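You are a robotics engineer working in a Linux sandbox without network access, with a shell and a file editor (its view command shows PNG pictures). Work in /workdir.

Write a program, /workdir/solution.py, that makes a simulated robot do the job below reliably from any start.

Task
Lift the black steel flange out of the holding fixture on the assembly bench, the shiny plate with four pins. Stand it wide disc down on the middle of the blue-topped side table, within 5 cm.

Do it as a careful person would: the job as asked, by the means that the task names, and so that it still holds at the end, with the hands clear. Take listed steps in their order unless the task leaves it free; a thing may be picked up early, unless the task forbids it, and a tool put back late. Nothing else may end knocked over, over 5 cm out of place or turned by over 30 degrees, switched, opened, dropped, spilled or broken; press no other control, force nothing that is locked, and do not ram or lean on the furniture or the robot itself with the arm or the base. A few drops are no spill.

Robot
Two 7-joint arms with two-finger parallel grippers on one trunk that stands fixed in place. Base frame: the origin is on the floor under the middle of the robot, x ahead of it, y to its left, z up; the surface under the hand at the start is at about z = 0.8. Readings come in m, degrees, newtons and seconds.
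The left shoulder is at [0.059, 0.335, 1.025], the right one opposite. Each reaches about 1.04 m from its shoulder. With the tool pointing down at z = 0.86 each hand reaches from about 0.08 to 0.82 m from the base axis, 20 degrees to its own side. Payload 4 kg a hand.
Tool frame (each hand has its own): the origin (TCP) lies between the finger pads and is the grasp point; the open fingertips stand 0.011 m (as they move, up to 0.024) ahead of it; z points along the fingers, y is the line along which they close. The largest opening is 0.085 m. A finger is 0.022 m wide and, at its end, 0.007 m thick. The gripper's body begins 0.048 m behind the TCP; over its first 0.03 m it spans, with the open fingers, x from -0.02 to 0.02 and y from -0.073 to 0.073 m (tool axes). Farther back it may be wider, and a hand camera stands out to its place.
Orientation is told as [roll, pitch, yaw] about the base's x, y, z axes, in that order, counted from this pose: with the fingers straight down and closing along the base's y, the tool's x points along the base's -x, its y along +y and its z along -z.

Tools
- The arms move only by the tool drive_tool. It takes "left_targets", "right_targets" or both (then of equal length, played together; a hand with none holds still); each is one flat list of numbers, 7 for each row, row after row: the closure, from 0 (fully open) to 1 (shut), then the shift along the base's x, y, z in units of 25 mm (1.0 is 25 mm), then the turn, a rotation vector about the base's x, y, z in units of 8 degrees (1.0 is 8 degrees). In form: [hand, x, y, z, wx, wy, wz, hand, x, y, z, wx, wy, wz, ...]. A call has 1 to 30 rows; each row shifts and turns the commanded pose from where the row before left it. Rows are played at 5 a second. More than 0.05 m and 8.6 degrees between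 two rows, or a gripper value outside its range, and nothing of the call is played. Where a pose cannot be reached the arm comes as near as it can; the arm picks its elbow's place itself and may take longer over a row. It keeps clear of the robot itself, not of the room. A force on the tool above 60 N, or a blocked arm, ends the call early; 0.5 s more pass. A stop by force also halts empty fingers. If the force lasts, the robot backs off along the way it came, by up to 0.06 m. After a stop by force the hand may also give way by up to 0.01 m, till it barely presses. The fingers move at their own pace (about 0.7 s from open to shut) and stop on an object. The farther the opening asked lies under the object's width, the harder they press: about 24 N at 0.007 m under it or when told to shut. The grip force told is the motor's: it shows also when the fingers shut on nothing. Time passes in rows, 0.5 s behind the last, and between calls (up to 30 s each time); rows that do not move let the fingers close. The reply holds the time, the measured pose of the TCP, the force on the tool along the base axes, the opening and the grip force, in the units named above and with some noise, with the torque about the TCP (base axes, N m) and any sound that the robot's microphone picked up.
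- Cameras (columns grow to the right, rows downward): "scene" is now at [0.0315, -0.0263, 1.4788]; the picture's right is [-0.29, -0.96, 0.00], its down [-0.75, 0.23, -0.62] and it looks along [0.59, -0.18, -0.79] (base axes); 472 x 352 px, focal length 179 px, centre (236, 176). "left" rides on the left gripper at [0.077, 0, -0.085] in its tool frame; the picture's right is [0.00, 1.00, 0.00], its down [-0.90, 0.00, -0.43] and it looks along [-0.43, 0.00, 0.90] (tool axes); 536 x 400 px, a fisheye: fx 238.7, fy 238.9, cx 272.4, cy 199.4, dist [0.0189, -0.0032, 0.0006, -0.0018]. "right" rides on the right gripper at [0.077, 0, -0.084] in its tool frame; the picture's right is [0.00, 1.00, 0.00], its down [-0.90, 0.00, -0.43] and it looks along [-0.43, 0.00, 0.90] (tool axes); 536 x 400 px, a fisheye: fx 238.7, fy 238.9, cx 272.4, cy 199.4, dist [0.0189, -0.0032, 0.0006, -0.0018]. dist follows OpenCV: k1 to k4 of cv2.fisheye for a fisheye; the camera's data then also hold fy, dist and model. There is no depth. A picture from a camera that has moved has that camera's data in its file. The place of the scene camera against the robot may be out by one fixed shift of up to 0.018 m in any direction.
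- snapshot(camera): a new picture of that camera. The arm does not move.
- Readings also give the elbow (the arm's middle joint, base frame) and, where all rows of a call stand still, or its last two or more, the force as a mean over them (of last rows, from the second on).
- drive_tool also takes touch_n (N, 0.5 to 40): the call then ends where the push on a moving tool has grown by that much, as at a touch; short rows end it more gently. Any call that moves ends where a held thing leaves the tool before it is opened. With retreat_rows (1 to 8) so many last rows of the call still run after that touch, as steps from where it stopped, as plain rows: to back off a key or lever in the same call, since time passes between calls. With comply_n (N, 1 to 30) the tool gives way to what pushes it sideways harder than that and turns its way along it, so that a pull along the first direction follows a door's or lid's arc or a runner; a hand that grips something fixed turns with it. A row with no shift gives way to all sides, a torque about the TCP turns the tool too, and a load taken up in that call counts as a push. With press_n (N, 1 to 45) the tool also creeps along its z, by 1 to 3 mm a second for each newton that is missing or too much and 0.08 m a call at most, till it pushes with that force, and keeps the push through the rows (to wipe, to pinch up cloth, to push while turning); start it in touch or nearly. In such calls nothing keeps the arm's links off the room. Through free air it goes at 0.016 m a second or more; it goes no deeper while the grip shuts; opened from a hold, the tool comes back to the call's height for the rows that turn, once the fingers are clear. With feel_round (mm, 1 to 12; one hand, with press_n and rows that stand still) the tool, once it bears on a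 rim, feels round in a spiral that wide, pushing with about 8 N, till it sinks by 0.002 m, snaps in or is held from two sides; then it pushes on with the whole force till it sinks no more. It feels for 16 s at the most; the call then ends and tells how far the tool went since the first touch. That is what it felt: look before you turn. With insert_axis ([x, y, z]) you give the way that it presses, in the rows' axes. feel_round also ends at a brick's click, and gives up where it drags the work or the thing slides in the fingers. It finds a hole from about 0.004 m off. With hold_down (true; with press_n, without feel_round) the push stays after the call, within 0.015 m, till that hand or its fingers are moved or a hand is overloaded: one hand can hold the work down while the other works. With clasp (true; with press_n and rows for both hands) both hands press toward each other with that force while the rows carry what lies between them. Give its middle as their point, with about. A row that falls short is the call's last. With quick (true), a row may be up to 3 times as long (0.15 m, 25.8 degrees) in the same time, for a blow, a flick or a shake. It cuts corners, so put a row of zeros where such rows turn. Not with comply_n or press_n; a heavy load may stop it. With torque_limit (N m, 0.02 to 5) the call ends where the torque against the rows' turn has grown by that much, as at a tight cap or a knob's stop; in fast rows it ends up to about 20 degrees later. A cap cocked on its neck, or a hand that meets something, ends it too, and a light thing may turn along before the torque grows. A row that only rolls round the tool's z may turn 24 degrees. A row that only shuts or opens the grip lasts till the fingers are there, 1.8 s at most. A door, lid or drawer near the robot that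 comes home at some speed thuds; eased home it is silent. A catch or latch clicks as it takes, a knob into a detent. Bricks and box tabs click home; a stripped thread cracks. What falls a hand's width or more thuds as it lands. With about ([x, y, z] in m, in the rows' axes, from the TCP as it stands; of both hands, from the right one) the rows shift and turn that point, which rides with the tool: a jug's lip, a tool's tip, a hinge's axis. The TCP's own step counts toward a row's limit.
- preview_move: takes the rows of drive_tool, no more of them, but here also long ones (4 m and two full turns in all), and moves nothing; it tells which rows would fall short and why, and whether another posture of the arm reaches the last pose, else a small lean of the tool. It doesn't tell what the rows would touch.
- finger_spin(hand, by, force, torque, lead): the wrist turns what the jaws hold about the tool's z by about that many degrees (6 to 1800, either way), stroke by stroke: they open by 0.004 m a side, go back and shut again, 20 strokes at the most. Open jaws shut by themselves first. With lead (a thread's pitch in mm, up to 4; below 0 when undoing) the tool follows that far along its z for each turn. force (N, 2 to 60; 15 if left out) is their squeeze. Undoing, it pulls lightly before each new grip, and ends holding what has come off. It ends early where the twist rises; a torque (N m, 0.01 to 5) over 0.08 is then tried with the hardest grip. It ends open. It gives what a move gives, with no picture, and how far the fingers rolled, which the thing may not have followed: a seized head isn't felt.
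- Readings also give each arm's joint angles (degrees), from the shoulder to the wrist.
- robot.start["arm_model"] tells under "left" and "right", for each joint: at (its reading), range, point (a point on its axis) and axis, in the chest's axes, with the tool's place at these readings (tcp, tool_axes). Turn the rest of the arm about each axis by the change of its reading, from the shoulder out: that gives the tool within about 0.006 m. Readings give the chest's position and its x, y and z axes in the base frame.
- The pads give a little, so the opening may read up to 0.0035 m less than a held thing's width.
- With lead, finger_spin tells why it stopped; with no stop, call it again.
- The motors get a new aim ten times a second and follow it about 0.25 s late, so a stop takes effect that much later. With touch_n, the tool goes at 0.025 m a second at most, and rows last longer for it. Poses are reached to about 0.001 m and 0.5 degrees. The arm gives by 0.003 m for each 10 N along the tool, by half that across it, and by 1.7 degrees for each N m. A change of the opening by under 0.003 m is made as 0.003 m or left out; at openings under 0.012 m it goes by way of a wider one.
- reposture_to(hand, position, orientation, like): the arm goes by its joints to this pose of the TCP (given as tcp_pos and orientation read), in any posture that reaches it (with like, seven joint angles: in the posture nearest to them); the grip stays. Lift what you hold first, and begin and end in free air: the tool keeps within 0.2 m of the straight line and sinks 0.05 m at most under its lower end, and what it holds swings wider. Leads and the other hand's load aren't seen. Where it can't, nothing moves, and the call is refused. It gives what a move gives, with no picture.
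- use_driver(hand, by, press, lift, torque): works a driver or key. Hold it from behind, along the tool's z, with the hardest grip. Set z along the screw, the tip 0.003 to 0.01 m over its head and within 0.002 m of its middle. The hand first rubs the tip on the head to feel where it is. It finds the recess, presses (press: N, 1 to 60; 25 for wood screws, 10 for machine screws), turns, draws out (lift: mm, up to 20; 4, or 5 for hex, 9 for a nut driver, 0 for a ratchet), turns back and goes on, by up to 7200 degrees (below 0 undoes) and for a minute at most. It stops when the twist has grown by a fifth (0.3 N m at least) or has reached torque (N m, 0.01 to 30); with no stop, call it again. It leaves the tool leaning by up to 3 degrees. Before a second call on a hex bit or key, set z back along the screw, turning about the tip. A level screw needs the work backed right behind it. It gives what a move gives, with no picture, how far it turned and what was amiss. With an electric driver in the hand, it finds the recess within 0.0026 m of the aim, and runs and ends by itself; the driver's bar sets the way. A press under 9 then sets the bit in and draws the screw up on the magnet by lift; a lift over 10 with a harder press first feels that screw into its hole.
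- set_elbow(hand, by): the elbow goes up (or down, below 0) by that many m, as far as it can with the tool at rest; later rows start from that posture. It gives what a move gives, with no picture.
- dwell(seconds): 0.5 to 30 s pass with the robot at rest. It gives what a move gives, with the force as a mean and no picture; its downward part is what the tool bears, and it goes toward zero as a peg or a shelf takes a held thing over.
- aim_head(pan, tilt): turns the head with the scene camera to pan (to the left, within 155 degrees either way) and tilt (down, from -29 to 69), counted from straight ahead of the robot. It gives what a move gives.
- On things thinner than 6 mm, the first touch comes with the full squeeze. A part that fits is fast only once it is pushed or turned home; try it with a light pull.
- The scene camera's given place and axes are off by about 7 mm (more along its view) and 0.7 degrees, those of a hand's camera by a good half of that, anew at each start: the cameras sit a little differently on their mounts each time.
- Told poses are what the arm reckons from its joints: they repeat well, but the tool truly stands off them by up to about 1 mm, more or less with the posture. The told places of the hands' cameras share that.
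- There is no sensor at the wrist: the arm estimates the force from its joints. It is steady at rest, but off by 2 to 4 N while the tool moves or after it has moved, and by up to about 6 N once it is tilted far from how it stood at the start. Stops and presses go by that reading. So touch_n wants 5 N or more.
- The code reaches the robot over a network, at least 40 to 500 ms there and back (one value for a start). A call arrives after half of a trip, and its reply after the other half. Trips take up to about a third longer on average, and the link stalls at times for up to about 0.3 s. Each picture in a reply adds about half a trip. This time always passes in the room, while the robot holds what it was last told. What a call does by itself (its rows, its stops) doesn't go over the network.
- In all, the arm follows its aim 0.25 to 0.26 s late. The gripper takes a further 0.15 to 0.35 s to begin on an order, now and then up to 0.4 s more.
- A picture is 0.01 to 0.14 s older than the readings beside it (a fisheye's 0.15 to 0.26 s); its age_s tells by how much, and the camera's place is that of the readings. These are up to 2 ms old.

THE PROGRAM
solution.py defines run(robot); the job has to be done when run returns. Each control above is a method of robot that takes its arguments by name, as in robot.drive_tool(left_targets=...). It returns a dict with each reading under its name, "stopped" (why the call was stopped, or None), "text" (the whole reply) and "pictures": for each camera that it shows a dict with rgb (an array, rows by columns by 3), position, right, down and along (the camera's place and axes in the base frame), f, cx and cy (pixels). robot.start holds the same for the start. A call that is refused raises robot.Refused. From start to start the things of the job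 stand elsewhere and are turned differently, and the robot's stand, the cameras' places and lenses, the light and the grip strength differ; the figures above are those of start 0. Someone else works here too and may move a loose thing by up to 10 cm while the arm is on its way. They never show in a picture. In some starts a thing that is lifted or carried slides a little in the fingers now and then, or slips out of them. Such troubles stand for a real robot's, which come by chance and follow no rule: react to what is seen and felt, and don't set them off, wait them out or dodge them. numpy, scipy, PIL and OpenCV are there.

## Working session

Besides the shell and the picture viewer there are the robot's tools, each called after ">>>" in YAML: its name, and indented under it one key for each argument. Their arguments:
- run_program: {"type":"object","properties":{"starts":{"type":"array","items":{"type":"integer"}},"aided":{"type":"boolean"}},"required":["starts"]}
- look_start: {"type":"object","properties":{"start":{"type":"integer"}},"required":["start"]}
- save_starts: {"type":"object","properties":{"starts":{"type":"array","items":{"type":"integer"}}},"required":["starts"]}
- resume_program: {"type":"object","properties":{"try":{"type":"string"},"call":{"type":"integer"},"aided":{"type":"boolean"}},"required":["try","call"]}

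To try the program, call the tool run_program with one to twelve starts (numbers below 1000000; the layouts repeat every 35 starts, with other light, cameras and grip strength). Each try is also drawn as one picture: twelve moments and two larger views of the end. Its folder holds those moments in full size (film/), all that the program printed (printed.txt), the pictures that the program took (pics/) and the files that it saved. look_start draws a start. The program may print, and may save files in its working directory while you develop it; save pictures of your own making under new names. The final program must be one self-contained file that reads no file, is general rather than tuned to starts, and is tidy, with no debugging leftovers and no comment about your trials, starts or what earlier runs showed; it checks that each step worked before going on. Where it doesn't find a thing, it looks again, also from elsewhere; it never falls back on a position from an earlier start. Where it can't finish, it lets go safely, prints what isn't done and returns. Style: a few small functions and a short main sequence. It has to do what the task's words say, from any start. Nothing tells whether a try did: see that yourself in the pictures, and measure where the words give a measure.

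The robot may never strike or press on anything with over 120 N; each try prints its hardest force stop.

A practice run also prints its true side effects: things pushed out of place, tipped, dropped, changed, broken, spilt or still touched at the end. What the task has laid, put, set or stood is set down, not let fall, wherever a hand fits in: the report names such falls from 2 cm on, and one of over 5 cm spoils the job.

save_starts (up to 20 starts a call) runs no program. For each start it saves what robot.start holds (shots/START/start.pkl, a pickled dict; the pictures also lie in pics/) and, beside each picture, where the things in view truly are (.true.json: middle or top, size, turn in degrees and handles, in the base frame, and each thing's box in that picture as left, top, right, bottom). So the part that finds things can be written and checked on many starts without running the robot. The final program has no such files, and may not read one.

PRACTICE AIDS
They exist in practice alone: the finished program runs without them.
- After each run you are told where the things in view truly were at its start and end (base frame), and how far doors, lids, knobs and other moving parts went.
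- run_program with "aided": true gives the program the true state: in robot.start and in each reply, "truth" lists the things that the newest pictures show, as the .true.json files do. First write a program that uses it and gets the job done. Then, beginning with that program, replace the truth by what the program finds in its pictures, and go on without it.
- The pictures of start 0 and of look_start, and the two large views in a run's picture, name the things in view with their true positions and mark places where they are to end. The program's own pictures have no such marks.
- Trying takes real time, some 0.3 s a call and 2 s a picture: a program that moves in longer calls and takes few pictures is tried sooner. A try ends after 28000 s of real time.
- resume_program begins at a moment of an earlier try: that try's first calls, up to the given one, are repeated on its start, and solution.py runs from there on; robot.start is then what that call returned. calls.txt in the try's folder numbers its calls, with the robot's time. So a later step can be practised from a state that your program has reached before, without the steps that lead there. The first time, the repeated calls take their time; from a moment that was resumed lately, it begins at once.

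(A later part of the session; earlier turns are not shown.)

>>> run_program:
  starts: [70,71,72,73,74,75,76,77,78,79,80,81]

```text
start 70: the program ran to its end; ended at 192 s after 73 calls; force stops 0; side effects: none; picture: runs/023_start70/film.png
truly, at the start (base frame, m): dark drive flange middle [0.686, 0.298, 0.902], turned 85.0 degrees; side table top [0.66, -0.37, 0.8], turned -90.0 degrees
truly, at the end (base frame, m): dark drive flange middle [0.664, -0.364, 0.832], turned 35.0 degrees; side table top [0.66, -0.37, 0.8], turned -90.0 degrees
truly, parts that move: air valve turns from 0 (shut) to 90 (open) degrees: 0 at the start, 0 to 0 on the way, 0 at the end; check button slides from 0 (shut) to 4 (open) mm: -0 at the start, -0 to -0 on the way, -0 at the end
The flange stands on the middle of the side table.

start 71: the program ran to its end; ended at 109 s after 38 calls; force stops 0; side effects: none; picture: runs/023_start71/film.png
truly, at the start (base frame, m): dark drive flange middle [0.79, 0.25, 0.902], turned -90.0 degrees; side table top [0.66, -0.42, 0.8], turned -90.0 degrees
truly, at the end (base frame, m): dark drive flange middle [0.664, -0.423, 0.832], turned -152.0 degrees; side table top [0.66, -0.42, 0.8], turned -90.0 degrees
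truly, parts that move: air valve turns from 0 (shut) to 90 (open) degrees: 0 at the start, 0 to 0 on the way, 0 at the end; check button slides from 0 (shut) to 4 (open) mm: -0 at the start, -0 to -0 on the way, -0 at the end
The flange stands on the middle of the side table.

start 72: the program ran to its end; ended at 137 s after 48 calls; force stops 0; side effects: none; picture: runs/023_start72/film.png
truly, at the start (base frame, m): dark drive flange middle [0.79, 0.3, 0.902], turned -90.0 degrees; side table top [0.66, -0.37, 0.8], turned -90.0 degrees
truly, at the end (base frame, m): dark drive flange middle [0.66, -0.37, 0.832], turned -169.0 degrees; side table top [0.66, -0.37, 0.8], turned -90.0 degrees
truly, parts that move: air valve turns from 0 (shut) to 90 (open) degrees: 0 at the start, 0 to 0 on the way, 0 at the end; check button slides from 0 (shut) to 4 (open) mm: -0 at the start, -0 to -0 on the way, -0 at the end
The flange stands on the middle of the side table.

start 73: the program ran to its end; ended at 110 s after 38 calls; force stops 0; side effects: none; picture: runs/023_start73/film.png
truly, at the start (base frame, m): dark drive flange middle [0.79, 0.3, 0.902], turned -90.0 degrees; side table top [0.66, -0.37, 0.8], turned -90.0 degrees
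truly, at the end (base frame, m): dark drive flange middle [0.664, -0.371, 0.832], turned -169.0 degrees; side table top [0.66, -0.37, 0.8], turned -90.0 degrees
truly, parts that move: air valve turns from 0 (shut) to 90 (open) degrees: 0 at the start, 0 to 0 on the way, 0 at the end; check button slides from 0 (shut) to 4 (open) mm: -0 at the start, -0 to -0 on the way, -0 at the end
The flange stands on the middle of the side table.

start 74: the program ran to its end; ended at 123 s after 38 calls; force stops 0; side effects: none; picture: runs/023_start74/film.png
truly, at the start (base frame, m): dark drive flange middle [0.79, 0.3, 0.902], turned -90.0 degrees; side table top [0.66, -0.37, 0.8], turned -90.0 degrees
truly, at the end (base frame, m): dark drive flange middle [0.659, -0.365, 0.832], turned -168.0 degrees; side table top [0.66, -0.37, 0.8], turned -90.0 degrees
truly, parts that move: air valve turns from 0 (shut) to 90 (open) degrees: 0 at the start, 0 to 0 on the way, 0 at the end; check button slides from 0 (shut) to 4 (open) mm: -0 at the start, -0 to -0 on the way, -0 at the end
The flange stands on the middle of the side table.

start 75: the program ran to its end; ended at 147 s after 59 calls; force stops 0; side effects: none; picture: runs/023_start75/film.png
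truly, at the start (base frame, m): dark drive flange middle [0.581, -0.405, 0.902], turned 106.0 degrees; side table top [0.74, 0.27, 0.8], turned 90.0 degrees; grease brush middle [0.536, -0.13, 0.936], turned 90.0 degrees; brush pot middle [0.536, -0.13, 0.89], turned 90.0 degrees
truly, at the end (base frame, m): dark drive flange middle [0.742, 0.271, 0.832], turned 160.0 degrees; side table top [0.74, 0.27, 0.8], turned 90.0 degrees; grease brush middle [0.536, -0.13, 0.936], turned 90.0 degrees; air valve middle [0.524, -0.705, 0.906], turned to 0.0 degrees (shut 0.0, open 90.0); brush pot middle [0.536, -0.13, 0.89], turned 90.0 degrees
truly, parts that move: air valve turns from 0 (shut) to 90 (open) degrees: 0 at the start, 0 to 0 on the way, 0 at the end; check button slides from 0 (shut) to 4 (open) mm: -0 at the start, -0 to -0 on the way, -0 at the end
The flange stands on the middle of the side table.

start 76: the program ran to its end; ended at 113 s after 42 calls; force stops 0; side effects: none; picture: runs/023_start76/film.png
truly, at the start (base frame, m): dark drive flange middle [0.79, 0.25, 0.902], turned -90.0 degrees; side table top [0.66, -0.42, 0.8], turned -90.0 degrees
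truly, at the end (base frame, m): dark drive flange middle [0.663, -0.415, 0.832], turned -163.0 degrees; side table top [0.66, -0.42, 0.8], turned -90.0 degrees
truly, parts that move: air valve turns from 0 (shut) to 90 (open) degrees: 0 at the start, 0 to 0 on the way, 0 at the end; check button slides from 0 (shut) to 4 (open) mm: -0 at the start, -0 to -0 on the way, -0 at the end
The flange stands on the middle of the side table.

start 77: the program ran to its end; ended at 121 s after 38 calls; force stops 0; side effects: none; picture: runs/023_start77/film.png
truly, at the start (base frame, m): dark drive flange middle [0.809, 0.285, 0.902], turned -179.0 degrees; side table top [0.66, -0.42, 0.8], turned -90.0 degrees
truly, at the end (base frame, m): dark drive flange middle [0.66, -0.423, 0.832], turned 97.0 degrees; side table top [0.66, -0.42, 0.8], turned -90.0 degrees
truly, parts that move: air valve turns from 0 (shut) to 90 (open) degrees: 0 at the start, 0 to 0 on the way, 0 at the end; check button slides from 0 (shut) to 4 (open) mm: -0 at the start, -0 to -0 on the way, -0 at the end
The flange stands on the middle of the side table.

start 78: the program ran to its end; ended at 140 s after 50 calls; force stops 0; side effects: none; picture: runs/023_start78/film.png
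truly, at the start (base frame, m): dark drive flange middle [0.84, 0.35, 0.902], turned -90.0 degrees; side table top [0.71, -0.32, 0.8], turned -90.0 degrees
truly, at the end (base frame, m): dark drive flange middle [0.714, -0.319, 0.832], turned -134.0 degrees; side table top [0.71, -0.32, 0.8], turned -90.0 degrees
truly, parts that move: air valve turns from 0 (shut) to 90 (open) degrees: 0 at the start, 0 to 0 on the way, 0 at the end; check button slides from 0 (shut) to 4 (open) mm: -0 at the start, -0 to -0 on the way, -0 at the end
The flange stands on the middle of the side table.

start 79: the program ran to its end; ended at 108 s after 37 calls; force stops 0; side effects: none; picture: runs/023_start79/film.png
truly, at the start (base frame, m): dark drive flange middle [0.54, -0.567, 0.902], turned -92.0 degrees; side table top [0.69, 0.22, 0.8], turned 90.0 degrees; grease brush middle [0.428, -0.18, 0.936], turned 90.0 degrees; brush pot middle [0.428, -0.18, 0.89], turned 90.0 degrees
truly, at the end (base frame, m): dark drive flange middle [0.695, 0.216, 0.832], turned -11.0 degrees; side table top [0.69, 0.22, 0.8], turned 90.0 degrees; grease brush middle [0.428, -0.18, 0.936], turned 90.0 degrees; brush pot middle [0.428, -0.18, 0.89], turned 90.0 degrees
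truly, parts that move: air valve turns from 0 (shut) to 90 (open) degrees: 0 at the start, 0 to 0 on the way, 0 at the end; check button slides from 0 (shut) to 4 (open) mm: -0 at the start, -0 to -0 on the way, -0 at the end
The flange stands on the middle of the side table.

start 80: the program ran to its end; ended at 115 s after 38 calls; force stops 0; side effects: none; picture: runs/023_start80/film.png
truly, at the start (base frame, m): dark drive flange middle [0.84, 0.25, 0.902], turned -90.0 degrees; side table top [0.71, -0.42, 0.8], turned -90.0 degrees
truly, at the end (base frame, m): dark drive flange middle [0.714, -0.416, 0.832], turned -146.0 degrees; side table top [0.71, -0.42, 0.8], turned -90.0 degrees
truly, parts that move: air valve turns from 0 (shut) to 90 (open) degrees: 0 at the start, 0 to 0 on the way, 0 at the end; check button slides from 0 (shut) to 4 (open) mm: -0 at the start, -0 to -0 on the way, -0 at the end
The flange stands on the middle of the side table.

start 81: the program ran to its end; ended at 159 s after 63 calls; force stops 0; side effects: none; picture: runs/023_start81/film.png
truly, at the start (base frame, m): dark drive flange middle [0.79, 0.35, 0.902], turned -90.0 degrees; side table top [0.66, -0.32, 0.8], turned -90.0 degrees
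truly, at the end (base frame, m): dark drive flange middle [0.661, -0.318, 0.832], turned -164.0 degrees; side table top [0.66, -0.32, 0.8], turned -90.0 degrees
truly, parts that move: air valve turns from 0 (shut) to 90 (open) degrees: 0 at the start, 0 to 0 on the way, 0 at the end; check button slides from 0 (shut) to 4 (open) mm: -0 at the start, -0 to -0 on the way, -0 at the end
The flange stands on the middle of the side table.
```

View /workdir/runs/023_start75/film.png

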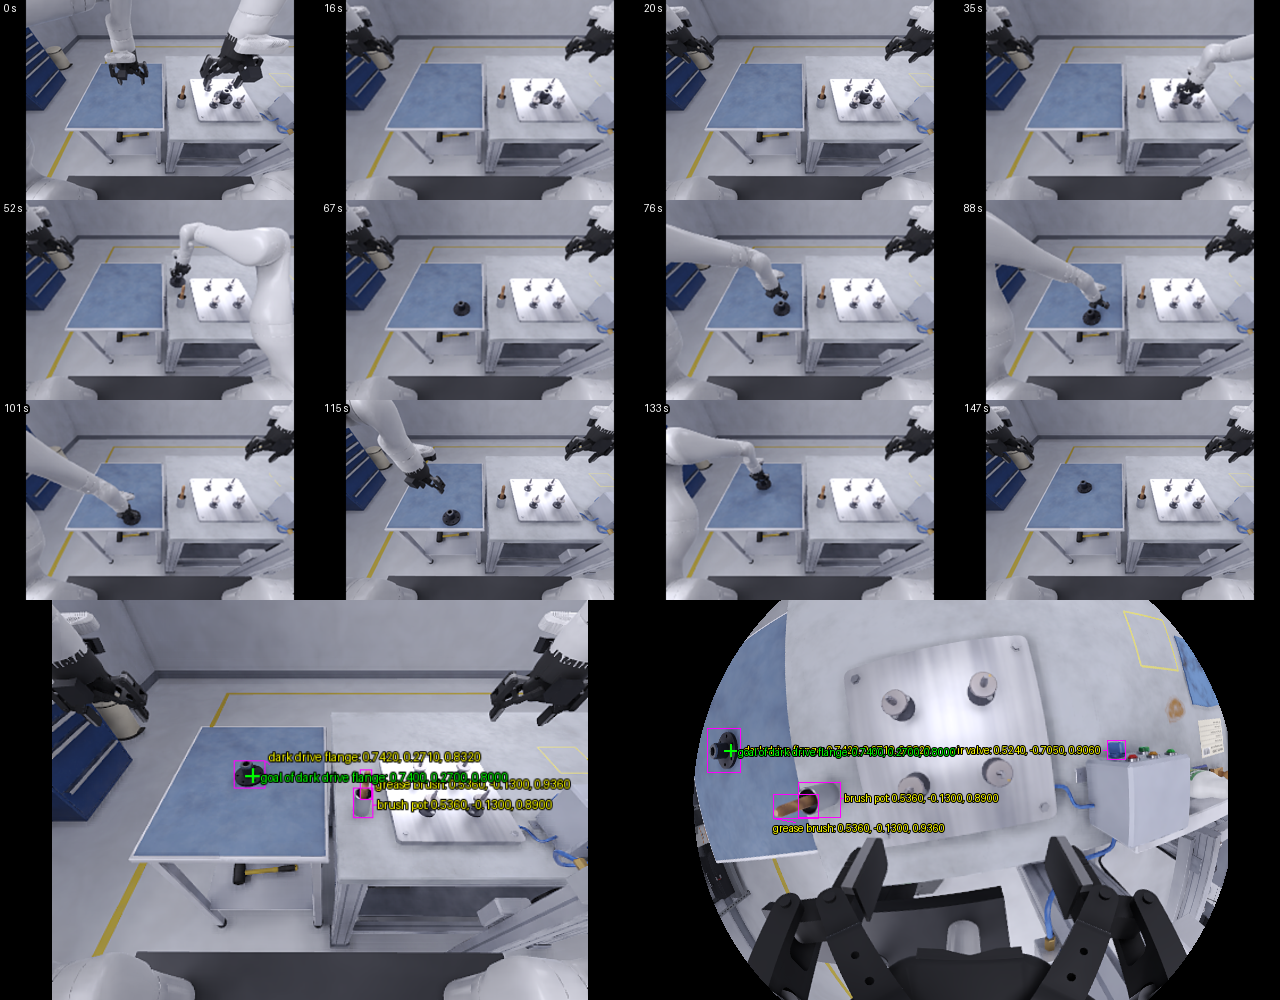

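>>> run_program:
  starts: [82,83,84,85,86,87,88,89,90,91,92,93]

```text
start 82: the program ran to its end; ended at 100 s after 38 calls; force stops 0; side effects: none; picture: runs/024_start82/film.png
truly, at the start (base frame, m): dark drive flange middle [0.799, 0.369, 0.902], turned 90.0 degrees; side table top [0.66, -0.32, 0.8], turned -90.0 degrees
truly, at the end (base frame, m): dark drive flange middle [0.658, -0.316, 0.832], turned 17.0 degrees; side table top [0.66, -0.32, 0.8], turned -90.0 degrees
truly, parts that move: air valve turns from 0 (shut) to 90 (open) degrees: 0 at the start, 0 to 0 on the way, 0 at the end; check button slides from 0 (shut) to 4 (open) mm: -0 at the start, -0 to -0 on the way, -0 at the end
The flange stands on the middle of the side table.

start 83: the program ran to its end; ended at 117 s after 47 calls; force stops 0; side effects: none; picture: runs/024_start83/film.png
truly, at the start (base frame, m): dark drive flange middle [0.802, 0.302, 0.902], turned 85.0 degrees; side table top [0.66, -0.37, 0.8], turned -90.0 degrees
truly, at the end (base frame, m): dark drive flange middle [0.66, -0.364, 0.832], turned 22.0 degrees; side table top [0.66, -0.37, 0.8], turned -90.0 degrees
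truly, parts that move: air valve turns from 0 (shut) to 90 (open) degrees: 0 at the start, 0 to 0 on the way, 0 at the end; check button slides from 0 (shut) to 4 (open) mm: -0 at the start, -0 to -0 on the way, -0 at the end
The flange stands on the middle of the side table.

start 84: the program ran to its end; ended at 132 s after 51 calls; force stops 0; side effects: none; picture: runs/024_start84/film.png
truly, at the start (base frame, m): dark drive flange middle [0.79, 0.3, 0.902], turned -90.0 degrees; side table top [0.66, -0.37, 0.8], turned -90.0 degrees
truly, at the end (base frame, m): dark drive flange middle [0.66, -0.37, 0.832], turned -138.0 degrees; side table top [0.66, -0.37, 0.8], turned -90.0 degrees
truly, parts that move: air valve turns from 0 (shut) to 90 (open) degrees: 0 at the start, 0 to 0 on the way, 0 at the end; check button slides from 0 (shut) to 4 (open) mm: -0 at the start, -0 to -0 on the way, -0 at the end
The flange stands on the middle of the side table.

start 85: the program ran to its end; ended at 130 s after 50 calls; force stops 0; side effects: none; picture: runs/024_start85/film.png
truly, at the start (base frame, m): dark drive flange middle [0.79, 0.3, 0.902], turned -90.0 degrees; side table top [0.66, -0.37, 0.8], turned -90.0 degrees
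truly, at the end (base frame, m): dark drive flange middle [0.663, -0.37, 0.832], turned -138.0 degrees; side table top [0.66, -0.37, 0.8], turned -90.0 degrees
truly, parts that move: air valve turns from 0 (shut) to 90 (open) degrees: 0 at the start, 0 to 0 on the way, 0 at the end; check button slides from 0 (shut) to 4 (open) mm: -0 at the start, -0 to -0 on the way, -0 at the end
The flange stands on the middle of the side table.

start 86: the program ran to its end; ended at 108 s after 38 calls; force stops 0; side effects: none; picture: runs/024_start86/film.png
truly, at the start (base frame, m): dark drive flange middle [0.79, 0.35, 0.902], turned -90.0 degrees; side table top [0.66, -0.32, 0.8], turned -90.0 degrees
truly, at the end (base frame, m): dark drive flange middle [0.662, -0.321, 0.832], turned -164.0 degrees; side table top [0.66, -0.32, 0.8], turned -90.0 degrees
truly, parts that move: air valve turns from 0 (shut) to 90 (open) degrees: 0 at the start, 0 to 0 on the way, 0 at the end; check button slides from 0 (shut) to 4 (open) mm: -0 at the start, -0 to -0 on the way, -0 at the end
The flange stands on the middle of the side table.

start 87: the program ran to its end; ended at 177 s after 62 calls; force stops 0; side effects: none; picture: runs/024_start87/film.png
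truly, at the start (base frame, m): dark drive flange middle [0.79, 0.3, 0.902], turned -90.0 degrees; side table top [0.66, -0.37, 0.8], turned -90.0 degrees
truly, at the end (base frame, m): dark drive flange middle [0.659, -0.372, 0.832], turned -169.0 degrees; side table top [0.66, -0.37, 0.8], turned -90.0 degrees
truly, parts that move: air valve turns from 0 (shut) to 90 (open) degrees: 0 at the start, 0 to 0 on the way, 0 at the end; check button slides from 0 (shut) to 4 (open) mm: -0 at the start, -0 to -0 on the way, -0 at the end
The flange stands on the middle of the side table.

start 88: the program ran to its end; ended at 135 s after 59 calls; force stops 0; side effects: none; picture: runs/024_start88/film.png
truly, at the start (base frame, m): dark drive flange middle [0.84, 0.35, 0.902], turned -90.0 degrees; side table top [0.71, -0.32, 0.8], turned -90.0 degrees
truly, at the end (base frame, m): dark drive flange middle [0.706, -0.318, 0.832], turned -133.0 degrees; side table top [0.71, -0.32, 0.8], turned -90.0 degrees
truly, parts that move: air valve turns from 0 (shut) to 90 (open) degrees: 0 at the start, 0 to 0 on the way, 0 at the end; check button slides from 0 (shut) to 4 (open) mm: -0 at the start, -0 to -0 on the way, -0 at the end
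The flange stands on the middle of the side table.

start 89: the program ran to its end; ended at 107 s after 38 calls; force stops 0; side effects: none; picture: runs/024_start89/film.png
truly, at the start (base frame, m): dark drive flange middle [0.79, 0.35, 0.902], turned -90.0 degrees; side table top [0.66, -0.32, 0.8], turned -90.0 degrees
truly, at the end (base frame, m): dark drive flange middle [0.665, -0.32, 0.832], turned -164.0 degrees; side table top [0.66, -0.32, 0.8], turned -90.0 degrees
truly, parts that move: air valve turns from 0 (shut) to 90 (open) degrees: 0 at the start, 0 to 0 on the way, 0 at the end; check button slides from 0 (shut) to 4 (open) mm: -0 at the start, -0 to -0 on the way, -0 at the end
The flange stands on the middle of the side table.

start 90: the program ran to its end; ended at 309 s after 130 calls; force stops 0; side effects: none; picture: runs/024_start90/film.png
truly, at the start (base frame, m): dark drive flange middle [0.79, 0.25, 0.902], turned -90.0 degrees; side table top [0.66, -0.42, 0.8], turned -90.0 degrees
truly, at the end (base frame, m): dark drive flange middle [0.667, -0.425, 0.832], turned -143.0 degrees; side table top [0.66, -0.42, 0.8], turned -90.0 degrees
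truly, parts that move: air valve turns from 0 (shut) to 90 (open) degrees: 0 at the start, 0 to 0 on the way, 0 at the end; check button slides from 0 (shut) to 4 (open) mm: -0 at the start, -0 to -0 on the way, -0 at the end
The flange stands on the middle of the side table.

start 91: the program ran to its end; ended at 113 s after 42 calls; force stops 0; side effects: none; picture: runs/024_start91/film.png
truly, at the start (base frame, m): dark drive flange middle [0.79, 0.3, 0.902], turned -90.0 degrees; side table top [0.66, -0.37, 0.8], turned -90.0 degrees
truly, at the end (base frame, m): dark drive flange middle [0.664, -0.368, 0.832], turned -168.0 degrees; side table top [0.66, -0.37, 0.8], turned -90.0 degrees
truly, parts that move: air valve turns from 0 (shut) to 90 (open) degrees: 0 at the start, 0 to 0 on the way, 0 at the end; check button slides from 0 (shut) to 4 (open) mm: -0 at the start, -0 to -0 on the way, -0 at the end
The flange stands on the middle of the side table.

start 92: the program ran to its end; ended at 110 s after 38 calls; force stops 0; side effects: none; picture: runs/024_start92/film.png
truly, at the start (base frame, m): dark drive flange middle [0.807, 0.365, 0.902], turned -84.0 degrees; side table top [0.66, -0.32, 0.8], turned -90.0 degrees
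truly, at the end (base frame, m): dark drive flange middle [0.667, -0.313, 0.832], turned -163.0 degrees; side table top [0.66, -0.32, 0.8], turned -90.0 degrees
truly, parts that move: air valve turns from 0 (shut) to 90 (open) degrees: 0 at the start, 0 to 0 on the way, 0 at the end; check button slides from 0 (shut) to 4 (open) mm: -0 at the start, -0 to -0 on the way, -0 at the end
The flange stands on the middle of the side table.

start 93: the program ran to its end; ended at 265 s after 102 calls; force stops 0; side effects: none; picture: runs/024_start93/film.png
truly, at the start (base frame, m): dark drive flange middle [0.79, 0.3, 0.902], turned -90.0 degrees; side table top [0.66, -0.37, 0.8], turned -90.0 degrees
truly, at the end (base frame, m): dark drive flange middle [0.658, -0.366, 0.832], turned -138.0 degrees; side table top [0.66, -0.37, 0.8], turned -90.0 degrees
truly, parts that move: air valve turns from 0 (shut) to 90 (open) degrees: 0 at the start, 0 to 0 on the way, 0 at the end; check button slides from 0 (shut) to 4 (open) mm: -0 at the start, -0 to -0 on the way, -0 at the end
The flange stands on the middle of the side table.
```

View /workdir/runs/024_start90/film.png

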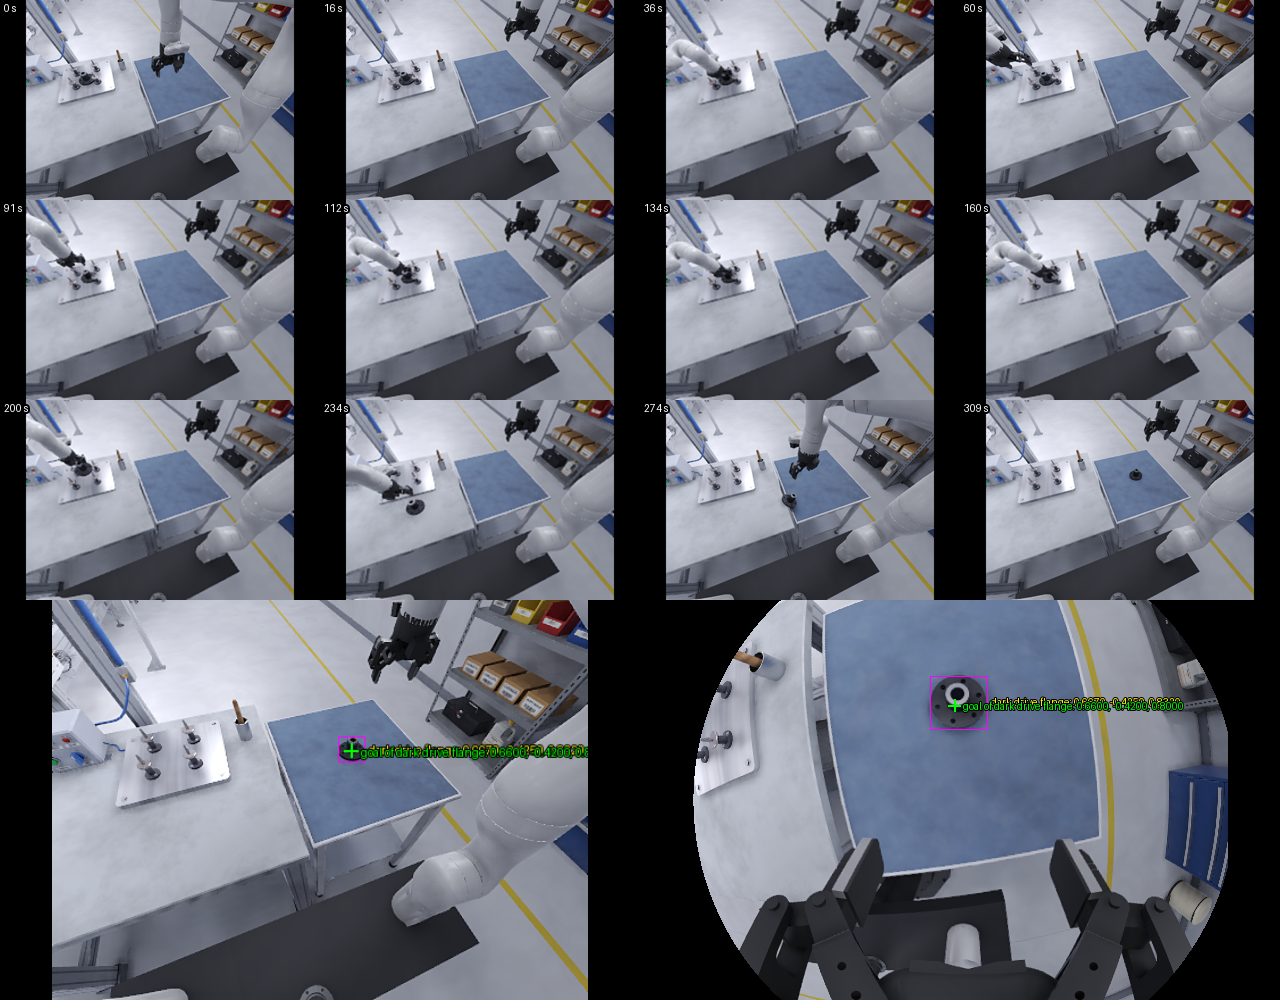

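>>> run_program:
  starts: [94,95,96,97,98,99,100,101,102,103,104,114]

```text
start 94: the program ran to its end; ended at 228 s after 85 calls; force stops 0; side effects: none; picture: runs/025_start94/film.png
truly, at the start (base frame, m): dark drive flange middle [0.84, 0.3, 0.902], turned -90.0 degrees; side table top [0.71, -0.37, 0.8], turned -90.0 degrees
truly, at the end (base frame, m): dark drive flange middle [0.71, -0.362, 0.832], turned -138.0 degrees; side table top [0.71, -0.37, 0.8], turned -90.0 degrees
truly, parts that move: air valve turns from 0 (shut) to 90 (open) degrees: 0 at the start, 0 to 0 on the way, 0 at the end; check button slides from 0 (shut) to 4 (open) mm: -0 at the start, -0 to -0 on the way, -0 at the end
The flange stands on the middle of the side table.

start 95: the program ran to its end; ended at 104 s after 38 calls; force stops 0; side effects: none; picture: runs/025_start95/film.png
truly, at the start (base frame, m): dark drive flange middle [0.79, 0.25, 0.902], turned -90.0 degrees; side table top [0.66, -0.42, 0.8], turned -90.0 degrees
truly, at the end (base frame, m): dark drive flange middle [0.667, -0.419, 0.832], turned -162.0 degrees; side table top [0.66, -0.42, 0.8], turned -90.0 degrees
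truly, parts that move: air valve turns from 0 (shut) to 90 (open) degrees: 0 at the start, 0 to 0 on the way, 0 at the end; check button slides from 0 (shut) to 4 (open) mm: -0 at the start, -0 to -0 on the way, -0 at the end
The flange stands on the middle of the side table.

start 96: the program ran to its end; ended at 162 s after 62 calls; force stops 0; side effects: none; picture: runs/025_start96/film.png
truly, at the start (base frame, m): dark drive flange middle [0.817, 0.334, 0.902], turned -95.0 degrees; side table top [0.66, -0.32, 0.8], turned -90.0 degrees
truly, at the end (base frame, m): dark drive flange middle [0.664, -0.32, 0.832], turned -164.0 degrees; side table top [0.66, -0.32, 0.8], turned -90.0 degrees
truly, parts that move: air valve turns from 0 (shut) to 90 (open) degrees: 0 at the start, 0 to 0 on the way, 0 at the end; check button slides from 0 (shut) to 4 (open) mm: -0 at the start, -0 to -0 on the way, -0 at the end
The flange stands on the middle of the side table.

start 97: the program ran to its end; ended at 125 s after 47 calls; force stops 0; side effects: none; picture: runs/025_start97/film.png
truly, at the start (base frame, m): dark drive flange middle [0.79, 0.3, 0.902], turned -90.0 degrees; side table top [0.66, -0.37, 0.8], turned -90.0 degrees
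truly, at the end (base frame, m): dark drive flange middle [0.668, -0.369, 0.832], turned -155.0 degrees; side table top [0.66, -0.37, 0.8], turned -90.0 degrees
truly, parts that move: air valve turns from 0 (shut) to 90 (open) degrees: 0 at the start, 0 to 0 on the way, 0 at the end; check button slides from 0 (shut) to 4 (open) mm: -0 at the start, -0 to -0 on the way, -0 at the end
The flange stands on the middle of the side table.

start 98: the program ran to its end; ended at 169 s after 74 calls; force stops 0; side effects: none; picture: runs/025_start98/film.png
truly, at the start (base frame, m): dark drive flange middle [0.815, 0.309, 0.902], turned 89.0 degrees; side table top [0.66, -0.37, 0.8], turned -90.0 degrees
truly, at the end (base frame, m): dark drive flange middle [0.666, -0.37, 0.832], turned 25.0 degrees; side table top [0.66, -0.37, 0.8], turned -90.0 degrees
truly, parts that move: air valve turns from 0 (shut) to 90 (open) degrees: 0 at the start, 0 to 0 on the way, 0 at the end; check button slides from 0 (shut) to 4 (open) mm: -0 at the start, -0 to -0 on the way, -0 at the end
The flange stands on the middle of the side table.

start 99: the program ran to its end; ended at 123 s after 46 calls; force stops 0; side effects: none; picture: runs/025_start99/film.png
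truly, at the start (base frame, m): dark drive flange middle [0.79, 0.25, 0.902], turned -90.0 degrees; side table top [0.66, -0.42, 0.8], turned -90.0 degrees
truly, at the end (base frame, m): dark drive flange middle [0.664, -0.422, 0.832], turned -173.0 degrees; side table top [0.66, -0.42, 0.8], turned -90.0 degrees
truly, parts that move: air valve turns from 0 (shut) to 90 (open) degrees: 0 at the start, 0 to 0 on the way, 0 at the end; check button slides from 0 (shut) to 4 (open) mm: -0 at the start, -0 to -0 on the way, -0 at the end
The flange stands on the middle of the side table.

start 100: the program ran to its end; ended at 112 s after 38 calls; force stops 0; side effects: none; picture: runs/025_start100/film.png
truly, at the start (base frame, m): dark drive flange middle [0.84, 0.3, 0.902], turned -90.0 degrees; side table top [0.71, -0.37, 0.8], turned -90.0 degrees
truly, at the end (base frame, m): dark drive flange middle [0.711, -0.366, 0.832], turned -144.0 degrees; side table top [0.71, -0.37, 0.8], turned -90.0 degrees
truly, parts that move: air valve turns from 0 (shut) to 90 (open) degrees: 0 at the start, 0 to 0 on the way, 0 at the end; check button slides from 0 (shut) to 4 (open) mm: -0 at the start, -0 to -0 on the way, -0 at the end
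The flange stands on the middle of the side table.

start 101: the program ran to its end; ended at 160 s after 60 calls; force stops 0; side effects: none; picture: runs/025_start101/film.png
truly, at the start (base frame, m): dark drive flange middle [0.79, 0.35, 0.902], turned -90.0 degrees; side table top [0.66, -0.32, 0.8], turned -90.0 degrees
truly, at the end (base frame, m): dark drive flange middle [0.658, -0.319, 0.832], turned -163.0 degrees; side table top [0.66, -0.32, 0.8], turned -90.0 degrees
truly, parts that move: air valve turns from 0 (shut) to 90 (open) degrees: 0 at the start, 0 to 0 on the way, 0 at the end; check button slides from 0 (shut) to 4 (open) mm: -0 at the start, -0 to -0 on the way, -0 at the end
The flange stands on the middle of the side table.

start 102: the program ran to its end; ended at 112 s after 38 calls; force stops 0; side effects: none; picture: runs/025_start102/film.png
truly, at the start (base frame, m): dark drive flange middle [0.84, 0.3, 0.902], turned -90.0 degrees; side table top [0.71, -0.37, 0.8], turned -90.0 degrees
truly, at the end (base frame, m): dark drive flange middle [0.714, -0.369, 0.832], turned -144.0 degrees; side table top [0.71, -0.37, 0.8], turned -90.0 degrees
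truly, parts that move: air valve turns from 0 (shut) to 90 (open) degrees: 0 at the start, 0 to 0 on the way, 0 at the end; check button slides from 0 (shut) to 4 (open) mm: -0 at the start, -0 to -0 on the way, -0 at the end
The flange stands on the middle of the side table.

start 103: the program ran to its end; ended at 103 s after 38 calls; force stops 0; side effects: none; picture: runs/025_start103/film.png
truly, at the start (base frame, m): dark drive flange middle [0.79, 0.3, 0.902], turned -90.0 degrees; side table top [0.66, -0.37, 0.8], turned -90.0 degrees
truly, at the end (base frame, m): dark drive flange middle [0.668, -0.369, 0.832], turned -161.0 degrees; side table top [0.66, -0.37, 0.8], turned -90.0 degrees
truly, parts that move: air valve turns from 0 (shut) to 90 (open) degrees: 0 at the start, 0 to 0 on the way, 0 at the end; check button slides from 0 (shut) to 4 (open) mm: -0 at the start, -0 to -0 on the way, -0 at the end
The flange stands on the middle of the side table.

start 104: the program ran to its end; ended at 124 s after 50 calls; force stops 0; side effects: none; picture: runs/025_start104/film.png
truly, at the start (base frame, m): dark drive flange middle [0.79, 0.3, 0.902], turned -90.0 degrees; side table top [0.66, -0.37, 0.8], turned -90.0 degrees
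truly, at the end (base frame, m): dark drive flange middle [0.665, -0.371, 0.832], turned -159.0 degrees; side table top [0.66, -0.37, 0.8], turned -90.0 degrees
truly, parts that move: air valve turns from 0 (shut) to 90 (open) degrees: 0 at the start, 0 to 0 on the way, 0 at the end; check button slides from 0 (shut) to 4 (open) mm: -0 at the start, -0 to -0 on the way, -0 at the end
The flange stands on the middle of the side table.

start 114: the program ran to its end; ended at 103 s after 37 calls; force stops 0; side effects: none; picture: runs/025_start114/film.png
truly, at the start (base frame, m): dark drive flange middle [0.54, -0.567, 0.902], turned -92.0 degrees; side table top [0.69, 0.22, 0.8], turned 90.0 degrees; grease brush middle [0.428, -0.18, 0.936], turned 90.0 degrees; brush pot middle [0.428, -0.18, 0.89], turned 90.0 degrees
truly, at the end (base frame, m): dark drive flange middle [0.693, 0.22, 0.832], turned -2.0 degrees; side table top [0.69, 0.22, 0.8], turned 90.0 degrees; grease brush middle [0.428, -0.18, 0.936], turned 90.0 degrees; brush pot middle [0.428, -0.18, 0.89], turned 90.0 degrees
truly, parts that move: air valve turns from 0 (shut) to 90 (open) degrees: 0 at the start, 0 to 0 on the way, 0 at the end; check button slides from 0 (shut) to 4 (open) mm: -0 at the start, -0 to -0 on the way, -0 at the end
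The flange stands on the middle of the side table.
```

```bash
cd /workdir && cmp solution.py runs/025_start114/solution.py && cmp solution.py runs/023_start70/solution.py && echo same; for d in runs/02[345]_*; do wc -l < $d/calls.txt; done | sort -n | tr '\n' ' '
```

```text
same
37 37 38 38 38 38 38 38 38 38 38 38 38 38 38 42 42 46 47 47 48 50 50 50 51 59 59 60 62 62 63 73 74 85 102 130 
```

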